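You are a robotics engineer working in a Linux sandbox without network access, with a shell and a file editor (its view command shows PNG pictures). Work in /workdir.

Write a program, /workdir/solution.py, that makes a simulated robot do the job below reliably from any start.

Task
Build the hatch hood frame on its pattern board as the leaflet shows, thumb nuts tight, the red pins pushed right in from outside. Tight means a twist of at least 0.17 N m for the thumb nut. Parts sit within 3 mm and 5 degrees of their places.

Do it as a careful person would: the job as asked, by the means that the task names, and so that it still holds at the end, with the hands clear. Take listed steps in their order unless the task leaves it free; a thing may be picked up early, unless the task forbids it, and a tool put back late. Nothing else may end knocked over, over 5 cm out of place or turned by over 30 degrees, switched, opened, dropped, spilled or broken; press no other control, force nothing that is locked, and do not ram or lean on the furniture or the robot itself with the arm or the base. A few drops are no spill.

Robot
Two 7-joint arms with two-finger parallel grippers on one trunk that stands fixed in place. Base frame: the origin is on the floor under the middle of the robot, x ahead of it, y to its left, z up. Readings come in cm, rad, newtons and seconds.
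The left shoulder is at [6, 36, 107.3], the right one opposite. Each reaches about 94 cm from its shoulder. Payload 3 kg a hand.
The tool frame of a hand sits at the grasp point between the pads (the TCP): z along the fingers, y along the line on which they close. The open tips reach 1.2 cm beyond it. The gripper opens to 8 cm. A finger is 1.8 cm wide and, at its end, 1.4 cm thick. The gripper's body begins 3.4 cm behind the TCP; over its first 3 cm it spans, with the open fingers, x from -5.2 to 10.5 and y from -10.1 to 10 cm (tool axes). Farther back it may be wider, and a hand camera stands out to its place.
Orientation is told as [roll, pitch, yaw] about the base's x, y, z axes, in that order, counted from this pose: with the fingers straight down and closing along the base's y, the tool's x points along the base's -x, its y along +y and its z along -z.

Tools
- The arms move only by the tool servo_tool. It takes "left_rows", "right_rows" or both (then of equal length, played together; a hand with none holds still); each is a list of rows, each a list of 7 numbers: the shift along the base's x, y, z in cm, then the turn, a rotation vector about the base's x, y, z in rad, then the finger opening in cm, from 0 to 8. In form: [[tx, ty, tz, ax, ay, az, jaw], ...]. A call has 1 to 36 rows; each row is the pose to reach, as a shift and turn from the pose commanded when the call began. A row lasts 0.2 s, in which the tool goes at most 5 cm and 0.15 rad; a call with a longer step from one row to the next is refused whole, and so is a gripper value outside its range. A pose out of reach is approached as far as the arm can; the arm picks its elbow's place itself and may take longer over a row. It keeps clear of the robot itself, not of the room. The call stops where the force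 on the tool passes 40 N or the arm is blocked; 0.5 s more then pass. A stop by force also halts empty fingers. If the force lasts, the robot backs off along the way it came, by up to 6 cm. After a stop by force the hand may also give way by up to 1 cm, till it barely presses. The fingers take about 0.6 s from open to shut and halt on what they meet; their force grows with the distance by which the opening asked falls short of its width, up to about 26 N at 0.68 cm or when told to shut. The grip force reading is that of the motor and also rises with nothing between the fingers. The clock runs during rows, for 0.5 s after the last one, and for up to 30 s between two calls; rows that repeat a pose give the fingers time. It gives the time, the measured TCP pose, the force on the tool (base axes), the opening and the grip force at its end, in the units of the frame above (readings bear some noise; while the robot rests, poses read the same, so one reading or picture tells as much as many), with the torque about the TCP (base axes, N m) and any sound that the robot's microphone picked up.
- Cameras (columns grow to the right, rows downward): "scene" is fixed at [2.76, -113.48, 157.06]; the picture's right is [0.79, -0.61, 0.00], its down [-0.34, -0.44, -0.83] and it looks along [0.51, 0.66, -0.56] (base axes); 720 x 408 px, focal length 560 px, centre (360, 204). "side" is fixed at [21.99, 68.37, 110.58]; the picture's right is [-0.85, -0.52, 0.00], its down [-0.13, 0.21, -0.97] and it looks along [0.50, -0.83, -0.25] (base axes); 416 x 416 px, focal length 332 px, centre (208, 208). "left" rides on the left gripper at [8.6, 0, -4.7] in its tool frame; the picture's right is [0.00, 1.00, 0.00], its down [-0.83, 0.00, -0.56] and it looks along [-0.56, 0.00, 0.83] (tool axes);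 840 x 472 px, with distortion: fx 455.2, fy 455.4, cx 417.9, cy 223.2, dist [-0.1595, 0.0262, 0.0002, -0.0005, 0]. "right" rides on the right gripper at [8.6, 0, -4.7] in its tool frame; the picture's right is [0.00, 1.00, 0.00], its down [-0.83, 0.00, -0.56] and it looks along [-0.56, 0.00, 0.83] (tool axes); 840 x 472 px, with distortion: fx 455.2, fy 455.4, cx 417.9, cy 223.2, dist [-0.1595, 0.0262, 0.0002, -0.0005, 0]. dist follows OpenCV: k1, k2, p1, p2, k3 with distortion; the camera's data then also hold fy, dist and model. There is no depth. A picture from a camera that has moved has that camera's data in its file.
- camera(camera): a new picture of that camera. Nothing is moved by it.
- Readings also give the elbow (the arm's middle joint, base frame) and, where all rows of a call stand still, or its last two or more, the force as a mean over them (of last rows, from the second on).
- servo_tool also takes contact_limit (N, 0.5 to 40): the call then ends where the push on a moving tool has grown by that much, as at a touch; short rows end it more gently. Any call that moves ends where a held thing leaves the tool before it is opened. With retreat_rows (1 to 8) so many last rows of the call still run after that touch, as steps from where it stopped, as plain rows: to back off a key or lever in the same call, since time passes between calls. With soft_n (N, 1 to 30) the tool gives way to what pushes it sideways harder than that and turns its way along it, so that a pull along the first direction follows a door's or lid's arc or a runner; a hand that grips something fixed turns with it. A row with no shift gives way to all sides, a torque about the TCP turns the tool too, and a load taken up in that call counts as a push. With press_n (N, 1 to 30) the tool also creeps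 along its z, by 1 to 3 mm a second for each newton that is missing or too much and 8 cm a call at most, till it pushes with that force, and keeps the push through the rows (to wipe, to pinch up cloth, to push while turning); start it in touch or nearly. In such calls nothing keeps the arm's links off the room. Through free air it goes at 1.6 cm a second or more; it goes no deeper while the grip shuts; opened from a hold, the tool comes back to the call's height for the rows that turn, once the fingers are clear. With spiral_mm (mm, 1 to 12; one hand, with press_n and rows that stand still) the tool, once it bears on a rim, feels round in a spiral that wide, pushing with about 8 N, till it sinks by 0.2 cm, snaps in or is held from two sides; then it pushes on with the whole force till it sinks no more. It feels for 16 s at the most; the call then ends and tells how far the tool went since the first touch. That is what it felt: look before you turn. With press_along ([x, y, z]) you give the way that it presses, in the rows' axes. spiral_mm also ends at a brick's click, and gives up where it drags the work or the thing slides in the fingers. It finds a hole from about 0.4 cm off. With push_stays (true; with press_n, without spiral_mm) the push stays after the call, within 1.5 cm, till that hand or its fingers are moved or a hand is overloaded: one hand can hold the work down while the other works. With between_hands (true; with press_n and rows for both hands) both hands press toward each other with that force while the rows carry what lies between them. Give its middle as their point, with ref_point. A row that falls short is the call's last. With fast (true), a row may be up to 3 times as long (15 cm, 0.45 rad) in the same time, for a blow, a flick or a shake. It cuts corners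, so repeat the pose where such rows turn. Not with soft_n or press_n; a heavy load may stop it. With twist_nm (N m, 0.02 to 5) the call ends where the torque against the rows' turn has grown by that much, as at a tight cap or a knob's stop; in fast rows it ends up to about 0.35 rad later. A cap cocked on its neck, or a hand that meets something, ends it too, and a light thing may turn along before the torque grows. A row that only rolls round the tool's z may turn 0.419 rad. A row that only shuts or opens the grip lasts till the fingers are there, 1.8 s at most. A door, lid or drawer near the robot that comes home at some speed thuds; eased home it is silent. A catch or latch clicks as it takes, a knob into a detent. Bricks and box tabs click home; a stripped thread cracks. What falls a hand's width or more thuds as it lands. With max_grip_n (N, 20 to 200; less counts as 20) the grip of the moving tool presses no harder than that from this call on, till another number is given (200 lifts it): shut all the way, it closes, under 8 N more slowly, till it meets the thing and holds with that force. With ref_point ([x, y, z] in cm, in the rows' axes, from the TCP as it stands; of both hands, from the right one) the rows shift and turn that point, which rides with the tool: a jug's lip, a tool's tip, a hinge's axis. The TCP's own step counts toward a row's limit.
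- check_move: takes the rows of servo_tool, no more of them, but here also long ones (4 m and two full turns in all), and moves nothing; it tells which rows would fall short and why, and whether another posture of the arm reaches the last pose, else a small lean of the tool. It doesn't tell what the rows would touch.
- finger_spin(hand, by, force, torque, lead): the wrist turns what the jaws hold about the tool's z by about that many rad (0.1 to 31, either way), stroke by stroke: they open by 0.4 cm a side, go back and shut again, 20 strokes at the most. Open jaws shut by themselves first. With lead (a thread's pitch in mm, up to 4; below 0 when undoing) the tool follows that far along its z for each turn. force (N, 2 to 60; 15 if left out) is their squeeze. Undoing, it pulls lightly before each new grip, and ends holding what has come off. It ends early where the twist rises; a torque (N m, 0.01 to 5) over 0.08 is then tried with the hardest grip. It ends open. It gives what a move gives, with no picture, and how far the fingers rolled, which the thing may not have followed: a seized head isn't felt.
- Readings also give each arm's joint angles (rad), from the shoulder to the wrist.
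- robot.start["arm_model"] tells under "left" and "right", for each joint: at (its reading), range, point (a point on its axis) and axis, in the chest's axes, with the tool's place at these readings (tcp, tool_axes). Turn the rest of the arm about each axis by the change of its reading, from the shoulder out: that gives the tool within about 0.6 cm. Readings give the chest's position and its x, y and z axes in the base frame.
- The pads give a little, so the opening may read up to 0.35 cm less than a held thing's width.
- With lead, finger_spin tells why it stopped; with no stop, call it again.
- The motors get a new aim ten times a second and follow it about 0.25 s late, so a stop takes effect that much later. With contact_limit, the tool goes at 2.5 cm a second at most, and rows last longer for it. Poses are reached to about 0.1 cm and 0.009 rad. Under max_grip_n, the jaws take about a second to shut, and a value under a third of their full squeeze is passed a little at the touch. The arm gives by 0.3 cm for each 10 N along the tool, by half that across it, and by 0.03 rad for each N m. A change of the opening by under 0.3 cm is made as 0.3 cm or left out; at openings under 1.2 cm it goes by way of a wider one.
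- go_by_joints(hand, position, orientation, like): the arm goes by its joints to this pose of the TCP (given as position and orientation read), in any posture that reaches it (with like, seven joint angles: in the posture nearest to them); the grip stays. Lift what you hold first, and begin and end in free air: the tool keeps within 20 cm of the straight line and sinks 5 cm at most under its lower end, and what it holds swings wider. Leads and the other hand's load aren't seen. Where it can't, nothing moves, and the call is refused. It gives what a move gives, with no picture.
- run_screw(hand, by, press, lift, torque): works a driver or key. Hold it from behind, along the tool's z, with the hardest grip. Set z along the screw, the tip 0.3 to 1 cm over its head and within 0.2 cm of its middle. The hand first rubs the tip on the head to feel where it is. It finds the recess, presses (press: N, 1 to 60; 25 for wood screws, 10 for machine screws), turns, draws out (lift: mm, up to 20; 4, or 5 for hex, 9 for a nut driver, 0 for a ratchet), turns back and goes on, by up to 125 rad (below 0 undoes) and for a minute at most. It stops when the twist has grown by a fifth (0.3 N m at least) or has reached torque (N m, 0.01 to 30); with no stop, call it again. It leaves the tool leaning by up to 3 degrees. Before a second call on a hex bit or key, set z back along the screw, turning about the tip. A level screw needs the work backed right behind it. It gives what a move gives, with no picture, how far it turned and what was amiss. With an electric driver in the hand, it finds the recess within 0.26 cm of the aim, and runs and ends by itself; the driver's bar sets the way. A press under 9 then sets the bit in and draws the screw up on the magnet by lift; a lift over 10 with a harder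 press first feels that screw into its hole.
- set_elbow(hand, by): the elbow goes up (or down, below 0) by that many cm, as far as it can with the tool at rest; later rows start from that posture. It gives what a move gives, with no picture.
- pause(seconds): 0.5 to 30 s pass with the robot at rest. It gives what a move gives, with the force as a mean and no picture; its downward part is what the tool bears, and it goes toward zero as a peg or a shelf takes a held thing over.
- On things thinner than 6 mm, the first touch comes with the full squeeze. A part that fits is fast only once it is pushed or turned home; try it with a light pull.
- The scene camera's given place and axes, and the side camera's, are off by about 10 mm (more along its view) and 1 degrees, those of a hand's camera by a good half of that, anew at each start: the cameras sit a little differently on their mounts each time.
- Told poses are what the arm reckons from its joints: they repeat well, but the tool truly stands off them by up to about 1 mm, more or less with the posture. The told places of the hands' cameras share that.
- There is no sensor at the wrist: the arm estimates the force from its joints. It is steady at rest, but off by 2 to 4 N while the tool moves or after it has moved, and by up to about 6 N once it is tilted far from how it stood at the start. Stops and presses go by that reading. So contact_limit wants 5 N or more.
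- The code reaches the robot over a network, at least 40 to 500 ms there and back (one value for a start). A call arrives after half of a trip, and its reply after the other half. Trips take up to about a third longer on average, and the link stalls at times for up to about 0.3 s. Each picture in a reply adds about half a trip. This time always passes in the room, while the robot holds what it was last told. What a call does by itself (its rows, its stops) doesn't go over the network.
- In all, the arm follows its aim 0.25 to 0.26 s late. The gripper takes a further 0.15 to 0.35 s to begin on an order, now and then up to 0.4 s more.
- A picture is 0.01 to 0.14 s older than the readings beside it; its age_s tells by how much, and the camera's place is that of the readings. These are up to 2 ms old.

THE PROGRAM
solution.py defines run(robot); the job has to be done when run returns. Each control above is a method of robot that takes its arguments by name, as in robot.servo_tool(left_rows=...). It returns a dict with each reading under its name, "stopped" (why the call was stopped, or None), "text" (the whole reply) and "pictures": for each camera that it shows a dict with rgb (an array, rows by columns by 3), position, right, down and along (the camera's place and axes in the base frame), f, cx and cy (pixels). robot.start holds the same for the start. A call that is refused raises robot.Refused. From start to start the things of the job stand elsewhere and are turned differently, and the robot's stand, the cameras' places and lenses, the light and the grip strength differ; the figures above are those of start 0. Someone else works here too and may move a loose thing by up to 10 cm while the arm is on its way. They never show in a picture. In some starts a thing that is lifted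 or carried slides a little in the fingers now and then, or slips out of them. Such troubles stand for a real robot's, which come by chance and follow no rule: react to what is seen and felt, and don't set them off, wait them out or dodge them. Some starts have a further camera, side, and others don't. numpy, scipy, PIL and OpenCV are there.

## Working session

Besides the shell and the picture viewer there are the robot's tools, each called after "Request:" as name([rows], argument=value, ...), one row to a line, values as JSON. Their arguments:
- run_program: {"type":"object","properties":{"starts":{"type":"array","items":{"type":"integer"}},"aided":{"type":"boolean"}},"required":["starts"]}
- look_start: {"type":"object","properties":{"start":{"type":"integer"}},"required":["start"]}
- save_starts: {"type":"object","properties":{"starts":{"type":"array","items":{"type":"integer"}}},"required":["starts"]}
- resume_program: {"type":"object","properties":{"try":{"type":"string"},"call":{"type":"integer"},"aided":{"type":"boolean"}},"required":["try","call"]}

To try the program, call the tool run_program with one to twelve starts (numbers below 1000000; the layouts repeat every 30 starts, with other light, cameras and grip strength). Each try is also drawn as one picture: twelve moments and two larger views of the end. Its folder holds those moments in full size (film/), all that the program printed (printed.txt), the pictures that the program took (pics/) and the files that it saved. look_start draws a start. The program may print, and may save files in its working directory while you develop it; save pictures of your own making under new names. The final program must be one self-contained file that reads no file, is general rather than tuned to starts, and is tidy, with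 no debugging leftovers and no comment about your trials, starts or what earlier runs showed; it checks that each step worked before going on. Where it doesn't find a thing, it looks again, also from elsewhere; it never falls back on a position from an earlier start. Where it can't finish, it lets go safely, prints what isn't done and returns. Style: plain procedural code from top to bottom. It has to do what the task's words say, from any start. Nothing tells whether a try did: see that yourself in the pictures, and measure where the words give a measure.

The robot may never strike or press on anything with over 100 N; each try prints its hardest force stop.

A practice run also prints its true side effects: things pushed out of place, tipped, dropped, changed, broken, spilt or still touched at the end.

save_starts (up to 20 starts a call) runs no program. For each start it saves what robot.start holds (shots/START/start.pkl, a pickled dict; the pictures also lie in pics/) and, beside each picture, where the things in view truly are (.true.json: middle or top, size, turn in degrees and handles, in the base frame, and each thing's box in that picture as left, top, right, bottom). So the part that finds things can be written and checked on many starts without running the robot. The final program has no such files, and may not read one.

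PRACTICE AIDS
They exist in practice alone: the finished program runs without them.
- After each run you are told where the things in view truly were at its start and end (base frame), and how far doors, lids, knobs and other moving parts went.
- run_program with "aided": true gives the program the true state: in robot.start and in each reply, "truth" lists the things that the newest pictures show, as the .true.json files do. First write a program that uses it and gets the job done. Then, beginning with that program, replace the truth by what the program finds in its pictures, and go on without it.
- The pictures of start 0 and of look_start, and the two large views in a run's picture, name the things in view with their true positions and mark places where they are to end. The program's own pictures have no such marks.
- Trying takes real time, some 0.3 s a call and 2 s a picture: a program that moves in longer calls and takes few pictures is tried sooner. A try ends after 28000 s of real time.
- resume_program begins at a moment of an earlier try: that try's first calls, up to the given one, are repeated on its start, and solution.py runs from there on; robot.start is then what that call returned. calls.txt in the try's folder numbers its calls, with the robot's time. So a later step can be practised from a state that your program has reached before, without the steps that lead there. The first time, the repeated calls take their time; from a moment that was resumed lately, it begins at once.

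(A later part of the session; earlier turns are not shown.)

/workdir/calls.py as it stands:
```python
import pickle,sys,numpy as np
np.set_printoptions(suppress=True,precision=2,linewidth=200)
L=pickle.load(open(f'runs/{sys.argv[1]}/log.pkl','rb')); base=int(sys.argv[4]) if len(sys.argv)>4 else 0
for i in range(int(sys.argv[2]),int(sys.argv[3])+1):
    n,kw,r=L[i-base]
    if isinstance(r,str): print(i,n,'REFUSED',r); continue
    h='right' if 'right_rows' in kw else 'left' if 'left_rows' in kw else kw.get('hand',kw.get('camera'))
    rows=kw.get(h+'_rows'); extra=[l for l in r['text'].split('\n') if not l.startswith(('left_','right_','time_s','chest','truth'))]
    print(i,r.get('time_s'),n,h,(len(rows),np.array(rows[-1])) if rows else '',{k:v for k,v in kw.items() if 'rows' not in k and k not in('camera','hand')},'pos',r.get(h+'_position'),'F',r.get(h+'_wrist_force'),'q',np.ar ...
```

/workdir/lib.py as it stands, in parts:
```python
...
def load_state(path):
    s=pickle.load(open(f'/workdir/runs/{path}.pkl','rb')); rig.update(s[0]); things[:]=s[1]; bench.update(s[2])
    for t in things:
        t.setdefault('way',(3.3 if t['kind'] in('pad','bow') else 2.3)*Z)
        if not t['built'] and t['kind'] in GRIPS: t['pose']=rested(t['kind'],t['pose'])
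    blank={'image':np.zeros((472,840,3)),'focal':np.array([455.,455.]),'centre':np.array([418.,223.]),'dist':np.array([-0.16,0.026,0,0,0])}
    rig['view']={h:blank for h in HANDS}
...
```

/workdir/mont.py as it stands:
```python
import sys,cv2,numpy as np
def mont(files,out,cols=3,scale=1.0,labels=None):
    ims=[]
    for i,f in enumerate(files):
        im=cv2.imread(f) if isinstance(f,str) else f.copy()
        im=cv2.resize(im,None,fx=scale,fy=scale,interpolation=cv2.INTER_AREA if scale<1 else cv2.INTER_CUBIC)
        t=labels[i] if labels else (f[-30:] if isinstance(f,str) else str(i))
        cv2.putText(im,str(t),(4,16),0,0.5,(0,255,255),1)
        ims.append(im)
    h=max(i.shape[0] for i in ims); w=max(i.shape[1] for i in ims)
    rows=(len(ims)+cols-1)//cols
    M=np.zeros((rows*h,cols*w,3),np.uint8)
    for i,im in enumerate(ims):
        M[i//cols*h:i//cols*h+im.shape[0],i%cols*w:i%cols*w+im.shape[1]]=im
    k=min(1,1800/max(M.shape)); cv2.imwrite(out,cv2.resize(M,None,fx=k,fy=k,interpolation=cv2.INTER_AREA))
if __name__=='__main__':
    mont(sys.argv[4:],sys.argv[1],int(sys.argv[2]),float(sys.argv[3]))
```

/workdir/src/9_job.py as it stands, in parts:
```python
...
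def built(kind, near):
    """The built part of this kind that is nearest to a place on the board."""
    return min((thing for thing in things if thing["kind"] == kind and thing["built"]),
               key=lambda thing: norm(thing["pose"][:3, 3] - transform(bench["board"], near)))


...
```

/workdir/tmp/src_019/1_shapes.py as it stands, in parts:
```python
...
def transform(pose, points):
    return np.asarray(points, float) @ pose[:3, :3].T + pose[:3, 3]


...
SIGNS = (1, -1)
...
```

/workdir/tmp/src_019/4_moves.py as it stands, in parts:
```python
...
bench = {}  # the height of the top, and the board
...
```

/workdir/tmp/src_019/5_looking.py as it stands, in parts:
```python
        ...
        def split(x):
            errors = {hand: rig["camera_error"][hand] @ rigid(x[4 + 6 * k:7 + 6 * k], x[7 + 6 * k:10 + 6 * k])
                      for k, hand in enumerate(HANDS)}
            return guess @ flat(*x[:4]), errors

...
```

View /workdir/tmp/m.png

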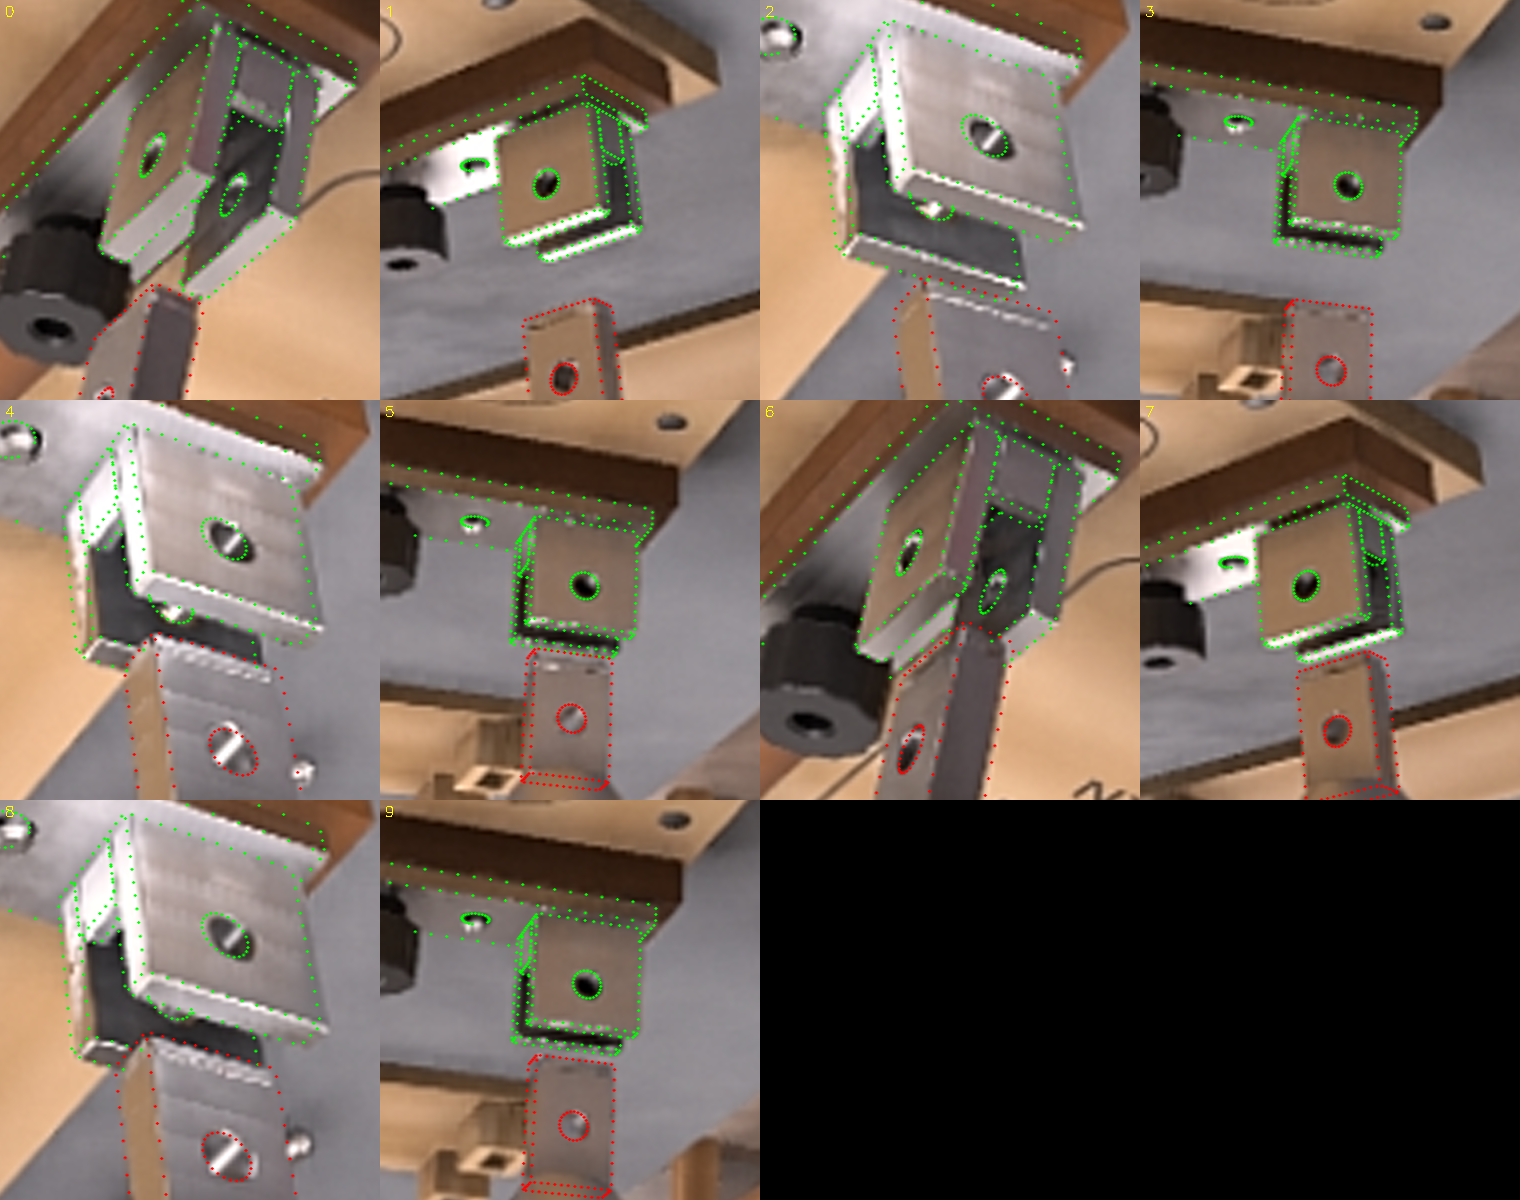

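```bash
cd /workdir && export OMP_NUM_THREADS=1 OPENBLAS_NUM_THREADS=1 && cat > t32.py <<'E'
from lib import *
import sys,os,re
for d in sorted(sum([glob.glob(f'runs/{r}*') for r in sys.argv[1:]],[])):
    run=d[5:]
    if not os.path.exists(d+'/s6.pkl'): continue
    load_state(run+'/s6'); B=inv(bench['board']); o=run
    tries={}; cur=None
    for l in open(d+'/notes.txt'):
        w=l.split()
        if len(w)>6 and w[3]=='=====plan': cur=tuple(w[4:7])
        if len(w)>4 and w[3]=='pushed': tries[cur]=tries.get(cur,0)+1
    for sx in (1,-1):
        f=[transform(B@built('mount',(sx*5.8,s*13,0))['pose'],(5.2,0,0)) for s in SIGNS]
        pg=[transform(B@built('pad',(0,s*13,0))['pose'],(8.3*sx*np.sign((B@built('pad',(0,s*13,0))['pose'])[0,0]),0,0)) for s in SIGNS]
        o+=' | y %.2f %.2f peg %.2f %.2f gap %.2f tries %s'%(f[0][1]-13,f[1][1]+13,pg[0][1]-13,pg[1][1]+13,f[0][1]-f[1][1]-26,tries.get(('bow',str(sx),'0')))
    print(o,'| pins',[v for k,v in tries.items() if k[0]=='pin'],'nuts',[v for k,v in tries.items() if k[0]=='nut'],'m',[v for k,v in tries.items() if k[0]=='mount'])
E
python t32.py 015 016 020; awk '$1>=1140 && $1<=1160' runs/020_start20/notes.txt | grep -v anchor | cut -c1-200;  python calls.py 020_start20 1154 1158 | cut -c1-420; awk '$1>=755 && $1<=770' runs/020_start26/notes.txt | grep -v anchor | cut -c1-200; python calls.py 020_start26 765 768 | cut -c1-420
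```

```text
015_start4 | y -0.05 0.03 peg -0.06 -0.02 gap -0.09 tries None | y 0.01 0.07 peg 0.06 -0.02 gap -0.06 tries None | pins [] nuts [] m []
015_start5 | y 0.06 0.01 peg 0.02 0.00 gap 0.05 tries None | y 0.01 -0.02 peg -0.05 0.02 gap 0.03 tries None | pins [] nuts [] m []
015_start6 | y 0.03 -0.07 peg -0.05 -0.04 gap 0.10 tries None | y 0.03 0.05 peg -0.03 0.01 gap -0.02 tries None | pins [] nuts [] m []
016_start10 | y 0.05 -0.04 peg 0.05 -0.03 gap 0.09 tries None | y 0.02 -0.04 peg 0.04 -0.05 gap 0.06 tries None | pins [] nuts [1, 1] m [1, 1, 1, 1]
016_start11 | y -0.01 -0.06 peg 0.05 -0.07 gap 0.06 tries None | y 0.00 -0.02 peg -0.06 -0.07 gap 0.02 tries None | pins [] nuts [1, 2] m [1, 1, 1, 1]
016_start12 | y -0.04 -0.02 peg -0.02 0.00 gap -0.02 tries 1 | y -0.02 -0.06 peg 0.05 -0.02 gap 0.04 tries None | pins [] nuts [1, 2, 1, 1] m [1, 1, 1, 1]
016_start13 | y 0.17 -0.03 peg 0.13 -0.00 gap 0.19 tries None | y -0.03 -0.03 peg -0.00 -0.01 gap 0.00 tries None | pins [] nuts [2, 2, 1, 1] m [1, 1, 1, 1]
016_start14 | y 0.05 -0.02 peg 0.03 -0.01 gap 0.08 tries None | y -0.04 -0.02 peg 0.02 -0.09 gap -0.01 tries None | pins [] nuts [2] m [1, 1, 1, 1]
016_start16 | y -0.00 0.01 peg 0.05 0.03 gap -0.01 tries None | y 0.02 0.09 peg 0.04 0.05 gap -0.06 tries None | pins [] nuts [2] m [1, 1, 1, 1]
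016_start3 | y 0.00 -0.03 peg 0.02 -0.02 gap 0.03 tries None | y 0.08 0.00 peg 0.06 -0.01 gap 0.07 tries None | pins [] nuts [2, 1] m [1, 1, 1, 1]
016_start7 | y -0.05 -0.01 peg 0.01 -0.02 gap -0.04 tries 1 | y -0.04 0.00 peg -0.03 -0.06 gap -0.04 tries 1 | pins [] nuts [1, 2, 1, 2] m [1, 1, 1, 1]
016_start8 | y 0.02 -0.00 peg -0.02 -0.08 gap 0.02 tries None | y -0.04 0.04 peg -0.04 0.03 gap -0.08 tries None | pins [] nuts [1, 2, 1, 1] m [1, 1, 1, 1]
016_start9 | y 0.07 0.01 peg 0.00 -0.01 gap 0.06 tries None | y -0.05 -0.04 peg -0.03 -0.00 gap -0.01 tries None | pins [] nuts [1, 17] m [1, 1, 1, 1]
020_start17 | y 0.14 -0.03 peg 0.12 -0.00 gap 0.17 tries 1 | y 0.08 -0.02 peg 0.11 0.03 gap 0.10 tries 1 | pins [1, 1, 1, 1] nuts [2, 2, 2, 1] m [3, 1, 1, 1]
020_start18 | y 0.12 -0.07 peg 0.07 -0.11 gap 0.18 tries None | y 0.02 -0.06 peg 0.10 -0.04 gap 0.07 tries None | pins [] nuts [1, 2, 1] m [1, 1, 1, 1]
020_start19 | y 0.06 -0.04 peg -0.01 0.03 gap 0.10 tries 1 | y -0.01 0.00 peg 0.07 -0.02 gap -0.01 tries 1 | pins [1, 1, 1, 1] nuts [1, 2, 2, 1] m [1, 1, 1, 1]
020_start20 | y 0.11 0.02 peg -0.06 0.02 gap 0.09 tries 1 | y -0.03 0.08 peg -0.00 0.02 gap -0.10 tries 14 | pins [2, 1, 1, 1] nuts [2, 1, 1, 1] m [1, 1, 1, 1]
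020_start21 | y 0.09 0.02 peg 0.12 -0.00 gap 0.07 tries 1 | y 0.05 0.01 peg 0.12 -0.03 gap 0.04 tries 1 | pins [1, 2, 1] nuts [1, 1, 1, 1] m [1, 1, 1, 1]
020_start22 | y -0.04 0.03 peg 0.00 -0.05 gap -0.08 tries 1 | y 0.02 0.07 peg 0.04 0.08 gap -0.05 tries 1 | pins [1, 1, 1, 1] nuts [1, 1, 1, 1] m [1, 1, 1, 1]
020_start24 | y 0.03 -0.03 peg -0.03 -0.07 gap 0.05 tries 1 | y 0.04 -0.02 peg -0.01 0.00 gap 0.06 tries 1 | pins [1, 1, 1, 1] nuts [1, 1, 1, 1] m [1, 1, 1, 1]
020_start25 | y 0.11 0.03 peg 0.01 -0.02 gap 0.09 tries 1 | y -0.01 0.01 peg 0.03 -0.04 gap -0.02 tries 1 | pins [2, 1, 2, 1] nuts [1, 2, 1, 1] m [1, 1, 1, 1]
020_start26 | y 0.07 -0.07 peg 0.06 -0.10 gap 0.14 tries 1 | y 0.09 0.03 peg 0.09 -0.09 gap 0.06 tries 1 | pins [2, 1, 1, 2] nuts [1, 1, 2, 1] m [1, 1, 1, 1]
1141   2688 p256 measure pin 0.646 129 [ 0.043  0.007 -0.034  0.     0.002  0.002] near 0.65 far 0.65 colour 1.00
1141   2688 p256 align [-0.007 -0.043  0.034] [ 0.002 -0.    -0.001]
1142   2690 p256 feel False 0.054 [-2.6 -4.8 -0.8]
1143   2692 p256 feel False 0.958 [ -3.6 -17.9  -0.9]
1144   2693 p256 pushed -0.042
1145   2693 p257 measure pin 0.538 69 [ 0.179  0.013  0.249 -0.002  0.108  0.003] near 0.44 far 0.54 colour 1.00
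1145   2693 p257 seated [ 0.102 -0.276 -0.19 ] [ 0.102 -0.     0.038]
1148   2697 p258 measure pin 0.608 116 [-0.008  0.046 -0.008 -0.006  0.    -0.018] near 0.61 far 0.61 colour 1.00
1148   2697 p258 built pin True [0.039 0.008 0.025] [-0.007  0.     0.017]
1148   2697 p258 truth [57.8, -14.7, 74.7]/170.0 [57.1, -23.6, 74.7]/-172.0 [86.8, -25.1, 78.5]/8.0 [86.8, 3.1, 78.5]/-4.0
1148   2697 p258 STATE s14
1148   2697 p258 =====plan pin -1 1 right shift [-0.09  -0.     0.58  -3.142  0.    -1.571] from [ 57.106 -23.869  74.643   0.      0.     -1.416] to [ 57.401 -29.192  74.643   0.      0.      1.573] 
1150   2708 p259 measure pin 0.712 136 [-0.014  0.004  0.027  0.     0.     0.005] near 0.71 far 0.71 colour 1.00
1152   2712 p259 feel False 0.047 [-1.3  1.1  1.1]
1153   2714 p259 shut 5.02 35.4 [-0.7  0.1  0.3]
1156   2723 p259 !! servo_tool stopped in row 7 (right hand): the force on the tool passed its limit at 40 N (the readings are from after the []
1156   2725 p259 feel True 0.237 [-0.2  0.4 -0.2]
1157   2726 p259 feel False 0.237 [-2.1 -0.7  7.7]
1154 2715.2 servo_tool right (4, array([ 0. ,  0. ,  2.3,  0. ,  0. , -0. ,  0. ])) {} pos [57.07, -23.67, 77.55] F [0.5, 1.3, -1.1] q [ 0.47  0.51 -0.2   2.27  0.27  0.38 -0.12] right joints allow a turn about the tool's z of: [2.793, -4.363]
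1155 2723.1 servo_tool right (34, array([ 0.31, -5.52,  0.  ,  0.  ,  0.  ,  2.98,  0.  ])) {} pos [57.38, -29.18, 77.47] F [-2.1, -0.4, 0.3] q [-0.27  0.53  0.35  2.29 -0.46  0.39 -2.68] right joints allow a turn about the tool's z of: [5.76, -1.396]
1156 2725.2 servo_tool right (7, array([ 0. ,  0. , -2.5,  0. ,  0. ,  0. ,  0. ])) {'contact_limit': 8} pos [57.44, -29.16, 75.26] F [-0.2, 0.4, -0.2] q [-0.24  0.58  0.31  2.26 -0.5   0.36 -2.65] right joints allow a turn about the tool's z of: [5.76, -1.396] stops so far: 1, the hardest at 40 N stopped in row 7 (right hand): the force on the tool passed its limit at 40 N (the readings are from after the stop); the
1157 2726.2 servo_tool right (2, array([ 0.  ,  0.  , -0.24,  0.  ,  0.  ,  0.  ,  0.  ])) {'contact_limit': 8} pos [57.49, -29.16, 75.26] F [-2.1, -0.7, 7.7] q [-0.24  0.58  0.31  2.26 -0.5   0.36 -2.65] right joints allow a turn about the tool's z of: [5.76, -1.396] stops so far: 1, the hardest at 40 N
1158 2727.3 servo_tool right (2, array([0.  , 0.  , 0.24, 0.  , 0.  , 0.  , 0.  ])) {} pos [57.39, -29.14, 75.27] F [-0.1, -0.3, 0.2] q [-0.24  0.58  0.31  2.26 -0.5   0.36 -2.65] right joints allow a turn about the tool's z of: [5.76, -1.396] stops so far: 1, the hardest at 40 N
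 758   1547 p119 measure bow 0.581 1197 [-0.     0.029  0.016  0.002 -0.003  0.   ] near 0.58 far 0.58 colour 1.00
 758   1547 p119 built bow True [ 0.029  0.068 -0.057] [ 0.002 -0.001 -0.003]
 758   1547 p119 truth [86.8, -11.0, 85.7]/-90.0 [64.8, -11.0, 85.7]/-90.0
 758   1547 p119 STATE s12
 758   1547 p119 =====plan pin 1 1 right shift [-1.81   0.     0.664  3.142  0.1    3.142] from [ 55.431 -29.133  74.788   0.      0.      1.752] to [57.309 12.04  74.788  0.     0.     0.785] True
 760   1562 p120 measure pin 0.601 145 [ 0.048  0.003 -0.002  0.     0.    -0.014] near 0.60 far 0.60 colour 1.00
 762   1566 p120 feel False -0.044 [ 0.  -1.5  1.1]
 763   1567 p120 shut 1.39 37.0 [ 0.1 -1.4  1.1]
 766   1579 p120 feel False 0.148 [-1.5 -1.   4. ]
 767   1579 p120 !! servo_tool stopped in row 2 (right hand): the force on the tool passed its limit at 40 N (the readings are from after the []
 769   1581 p121 measure pin 0.676 144 [ 0.244 -0.019  0.087  0.     0.     0.011] near 0.68 far 0.65 colour 0.75
 769   1581 p121 =====plan pin 1 1 left fit [-2.089  0.     0.879  3.142 -0.6   -0.   ] from [57.495 12.2   74.788  0.     0.     0.796] to [86.834  3.048 78.648  0.5    0.    -1.562] False
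765 1576.8 servo_tool right (34, array([ 0.31, 41.63,  0.  ,  0.  , -0.  , -0.95,  0.  ])) {} pos [56.06, 10.65, 77.78] F [-0.8, 0.0, 0.6] q [ 0.72  0.79  0.03  1.72 -0.03  0.53 -0.02] right joints allow a turn about the tool's z of: [2.618, -4.189]
766 1578.7 servo_tool right (7, array([ 0. ,  0. , -2.5,  0. ,  0. ,  0. ,  0. ])) {'contact_limit': 8} pos [56.1, 10.7, 75.4] F [-1.5, -1.0, 4.0] q [ 0.72  0.84  0.03  1.7  -0.04  0.5  -0.02] right joints allow a turn about the tool's z of: [2.618, -4.189]
767 1579.8 servo_tool right (3, array([0.  , 0.  , 0.  , 0.  , 0.  , 0.  , 2.68])) {} pos [56.08, 10.68, 75.33] F [-0.9, -1.0, 1.6] q [ 0.72  0.85  0.03  1.7  -0.04  0.5  -0.02] right joints allow a turn about the tool's z of: [2.618, -4.189] stops so far: 1, the hardest at 40 N stopped in row 2 (right hand): the force on the tool passed its limit at 40 N (the readings are from after the stop); the commanded pose is 
768 1581.3 servo_tool right (5, array([-0.32, -0.32,  4.48,  0.  , -0.  , -0.  ,  2.68])) {} pos [55.77, 10.34, 79.81] F [-1.3, -1.2, 0.6] q [ 0.72  0.74  0.03  1.75 -0.04  0.55 -0.02] right joints allow a turn about the tool's z of: [2.618, -4.189] stops so far: 1, the hardest at 40 N
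```

```bash
cd /workdir && awk '$1>=120 && $1<=245' runs/020_start17/notes.txt | grep -v -E "cand|stroke \[|!!|STATE|anchor" | sed 's/colour.*//' | cut -c1-190; awk '$1>=300 && $1<=500' runs/020_start25/notes.txt | grep -v -E "cand|!!|STATE|anchor|align|measure" | awk '$1>=350' | cut -c1-150 | awk 'NR<14 || NR%3==0 || !/stroke \[/'
```

```text
 121    274 p43 measure mount 0.703 362 [-0.049  0.03  -0.004  0.     0.     0.003] near 0.70 far 0.70 
 121    274 p43 =====plan mount 1 1 left watched [ 4.813  0.     2.398  3.142 -0.7   -0.   ] from [ 71.054 -10.806  75.27   -0.     -0.      0.001] to [81.623  2.209 76.47   0.     0.    -0.
 126    290 p44 measure mount 0.7 245 [ 0.012 -0.288 -0.016  0.     0.     0.012] near 0.70 far 0.70 
 128    294 p44 feel False -0.015 [-2.5  2.4  0.1]
 129    295 p44 shut 1.93 27.1 [-2.8  2.4  0.2]
 138    310 p46 measure mount 0.833 174 [ 0.068  0.084  0.131  0.003  0.002 -0.002] near 0.83 far 0.83 
 138    310 p46 align [-0.068 -0.084 -1.631] [-0.003 -0.002  0.002]
 140    312 p47 measure mount 0.777 77 [-0.038  0.02   0.    -0.001  0.002 -0.003] near 0.78 far 0.78 
 140    312 p47 align [ 0.038 -0.02  -0.   ] [ 0.001 -0.002  0.003]
 141    315 p47 feel True 1.114 [-1.   2.9 -0.8]
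 142    316 p47 feel True 0.804 [-2.2  2.7  0. ]
 143    318 p47 feel True 0.784 [-1.6  3.3 -0.1]
 143    318 p47 pushed 0.634
 143    318 p47 not seated 0.634 [ 0.038 -0.02  -2.3  ] [ 0.001 -0.002  0.003]
 150    325 p49 measure mount 0.798 106 [-0.234 -0.006  1.358  0.     0.281 -0.001] near 0.16 far 0.80 
 150    325 p49 align [ 0.269 -0.017 -1.359] [-0.    -0.283  0.004]
 150    325 p49 TROUBLE the mount can't be fitted as it is held
 150    325 p49 truth [89.4, -50.4, 75.6]/55.0 [69.4, -56.7, 75.6]/107.0 [75.6, -49.8, 75.6]/-106.0 [84.4, 2.1, 80.8]/-90.0
 154    335 p49 feel True 0.713 [-0.9  3.7 -0.9]
 155    336 p49 feel True 0.703 [-1.3  4.3 -0.6]
 167    371 p53 found mount 0.664 [ 71.034 -11.003  75.224   0.003   0.002   0.01 ]
 167    371 p53 =====plan mount 1 1 left watched [ 4.813  0.     2.398  3.142 -0.7   -0.   ] from [ 71.037 -11.006  75.27    0.      0.      0.01 ] to [81.623  2.209 76.47   0.     0.    -0.
 172    388 p54 measure mount 0.716 277 [-0.005 -0.267 -0.023  0.     0.     0.013] near 0.72 far 0.72 
 174    392 p54 feel False -0.13 [-2.5  2.6  0.1]
 175    394 p54 shut 1.93 28.2 [-3.2  2.6  0.3]
 183    406 p56 measure mount 0.862 186 [-0.005  0.054  0.097 -0.     0.003 -0.004] near 0.86 far 0.86 
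 183    406 p56 align [ 0.005 -0.054 -1.597] [ 0.    -0.003  0.004]
 185    408 p57 measure mount 0.821 77 [-0.003  0.004  0.04  -0.001  0.007 -0.001] near 0.82 far 0.82 
 185    408 p57 align [ 0.003 -0.004 -0.04 ] [ 0.001 -0.007  0.001]
 186    411 p57 feel True 1.274 [-1.3  3.  -2.5]
 187    412 p57 feel True 0.694 [-1.7  3.6 -1.3]
 188    414 p57 feel False 0.704 [-1.9  5.2  5.9]
 189    415 p57 pushed 0.554
 189    415 p57 not seated 0.554 [ 0.003 -0.004 -2.34 ] [ 0.001 -0.007  0.001]
 196    422 p59 measure mount 0.161 194 [ 0.126 -0.19  -0.293  0.002 -0.017  0.003] near 0.16 far 0.86 
 202    427 p61 measure mount 0.158 199 [ 0.133 -0.181 -0.302  0.002 -0.022  0.004] near 0.16 far 0.82 
 202    427 p61 TROUBLE the mount has slipped
 202    427 p61 truth [89.4, -50.4, 75.6]/55.0 [69.4, -56.7, 75.6]/107.0 [75.6, -49.8, 75.6]/-106.0 [84.2, 2.1, 81.0]/-90.0
 206    438 p61 feel True 0.712 [0.9 1.2 0.1]
 207    440 p61 feel True 0.712 [0.6 1.7 0.5]
 220    476 p65 found mount 0.677 [ 70.816 -11.289  75.22    0.003   0.001   0.023]
 220    476 p65 =====plan mount 1 1 left watched [ 4.813  0.     2.398  3.142 -0.7   -0.   ] from [ 70.817 -11.292  75.27    0.      0.      0.023] to [81.623  2.209 76.47   0.     0.    -0.
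 225    493 p66 measure mount 0.729 279 [-0.048 -0.284 -0.021  0.     0.     0.014] near 0.73 far 0.73 
 227    497 p66 feel False -0.128 [-2.1  2.4 -0.3]
 228    499 p66 shut 1.93 28.0 [-3.2  2.5  0.3]
 236    511 p68 measure mount 0.855 182 [ 0.031  0.066  0.098  0.004  0.004 -0.005] near 0.86 far 0.85 
 236    511 p68 align [-0.031 -0.066 -1.598] [-0.004 -0.004  0.005]
 238    513 p69 measure mount 0.802 77 [ 0.004 -0.012  0.035 -0.002  0.007  0.   ] near 0.80 far 0.80 
 238    513 p69 align [-0.004  0.012 -0.035] [ 0.002 -0.007 -0.   ]
 239    516 p69 feel False 0.235 [-2.9  5.5  3. ]
 240    517 p69 pushed 0.085
 241    517 p70 measure mount 0.564 60 [-0.015  0.025 -0.     0.003  0.    -0.003] near 0.56 far 0.57 
 241    517 p70 seated [ 0.011 -0.014 -0.085] [-0.001 -0.007  0.002]
 244    520 p71 measure mount 0.718 269 [ 0.022  0.032  0.007 -0.002  0.001  0.009] near 0.72 far 0.73 
 244    520 p71 built mount True [-0.011 -0.046 -0.092] [ 0.001 -0.008 -0.006]
 244    520 p71 truth [89.4, -50.4, 75.6]/55.0 [69.4, -56.7, 75.6]/107.0 [75.6, -49.8, 75.6]/-106.0 [84.3, 2.1, 78.0]/-90.0
 244    520 p71 =====plan mount 1 -1 right fit [5.023 0.    2.312 3.142 0.3   3.142] from [ 73.083 -48.84   74.07    0.      0.     -0.285] to [ 81.555 -23.851  76.47    0.      0.     -0.00
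 353    704 p82 stroke [2.16, 2.16, 2.16, 2.16] [0.12, 0.11, -0.09] [7.3 5.6 1.7] 29.8
 359    717 p82 stroke [2.32, 2.32, 2.26, 2.2] [0.29, 0.17, 0.47] [4.4 2.9 1.3] 24.0
 365    730 p82 stroke [2.3, 2.32, 2.28, 2.16] [0.31, 0.05, 0.32] [4.4 3.8 1.2] 24.9
 371    742 p82 stroke [2.32, 2.32, 2.28, 2.16] [0.32, 0.17, 0.28] [6.2 3.9 1.5] 23.8
 377    755 p82 stroke [2.32, 2.3, 2.28, 2.18] [0.38, 0.04, 0.37] [ 2.8  5.6 -0.9] 23.4
 383    768 p82 stroke [2.32, 2.3, 2.28, 2.16] [0.29, 0.11, 0.22] [4.  4.3 0.3] 23.3
 389    781 p82 stroke [2.32, 2.3, 2.28, 2.16] [0.34, 0.12, 0.28] [2.7 5.7 0.6] 23.7
 395    794 p82 stroke [2.32, 2.28, 2.3, 2.16] [0.42, 0.05, 0.27] [1.8 5.2 0.8] 24.9
 401    807 p82 stroke [2.32, 2.3, 2.3, 2.16] [0.17, 0.07, 0.31] [ 6.5  4.7 -0.4] 23.6
 407    819 p82 stroke [2.32, 2.28, 2.3, 2.16] [0.48, 0.14, 0.22] [2.1 4.8 1.6] 23.5
 413    832 p82 stroke [2.32, 2.28, 2.3, 2.16] [0.38, 0.28, 0.17] [ 5.6  3.4 -0.2] 23.3
 419    845 p82 stroke [2.32, 2.28, 2.32, 2.16] [0.2, 0.13, 0.13] [3.9 6.8 1.5] 23.7
 425    857 p82 stroke [2.32, 2.28, 2.32, 2.18] [0.51, 0.24, 0.08] [6.3 4.2 0.9] 23.9
 437    883 p82 stroke [2.32, 2.28, 2.32, 2.18] [0.44, 0.17, 0.09] [ 4.   4.7 -1. ] 23.6
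 445    899 p82 TROUBLE the nut did not come tight
 445    899 p82 truth [55.6, 21.8, 75.0]/-68.0
 455    924 p86 found nut 0.556 [81.525  2.054 76.778  0.01   0.034  0.002]
 455    924 p86 strokes left 16 0.563 [ 0.24  -0.381  0.   ] -1.387 [-0.442 -0.082  0.   ]
 458    936 p87 feel False -0.06 [ 1.3 -1.1  1.1]
 472    959 p88 built nut True [-0.037 -0.036 -0.008] [-0.001 -0.001  0.   ]
 472    959 p88 truth [55.6, 21.8, 75.0]/-68.0
 472    959 p88 =====plan nut 1 -1 right fit [ 0.     0.     1.9   -3.142  0.    -2.749] from [56.495 -1.834 73.938  0.     0.     0.   ] to [ 81.589 
 477    974 p89 feel False -0.008 [ 1.6 -1.6  0. ]
 478    975 p89 shut 2.32 33.7 [ 1.5 -1.6  0.2]
 484    984 p91 feel True 0.528 [ 1.5 -1.3  0.3]
 485    986 p91 feel False 0.538 [-3.2 -2.1  8.6]
 486    986 p91 pushed 0.388
 486    986 p91 not seated 0.388 [-0.033  0.015 -1.036] [-0.    -0.007  0.   ]
 491    991 p93 feel False 0.554 [-2.7 -2.2  7.7]
 493    995 p93 pushed -0.186
 494    995 p94 seated [0.106 0.064 0.208] [ 0.014 -0.023  0.   ]
 496    998 p94 strokes right 37 3.423 [-0.  0.  0.] -1.257 [-0. -0.  0.]
 499   1003 p95 feel False 0.019 [ 2.1 -0.8 -0.4]
```

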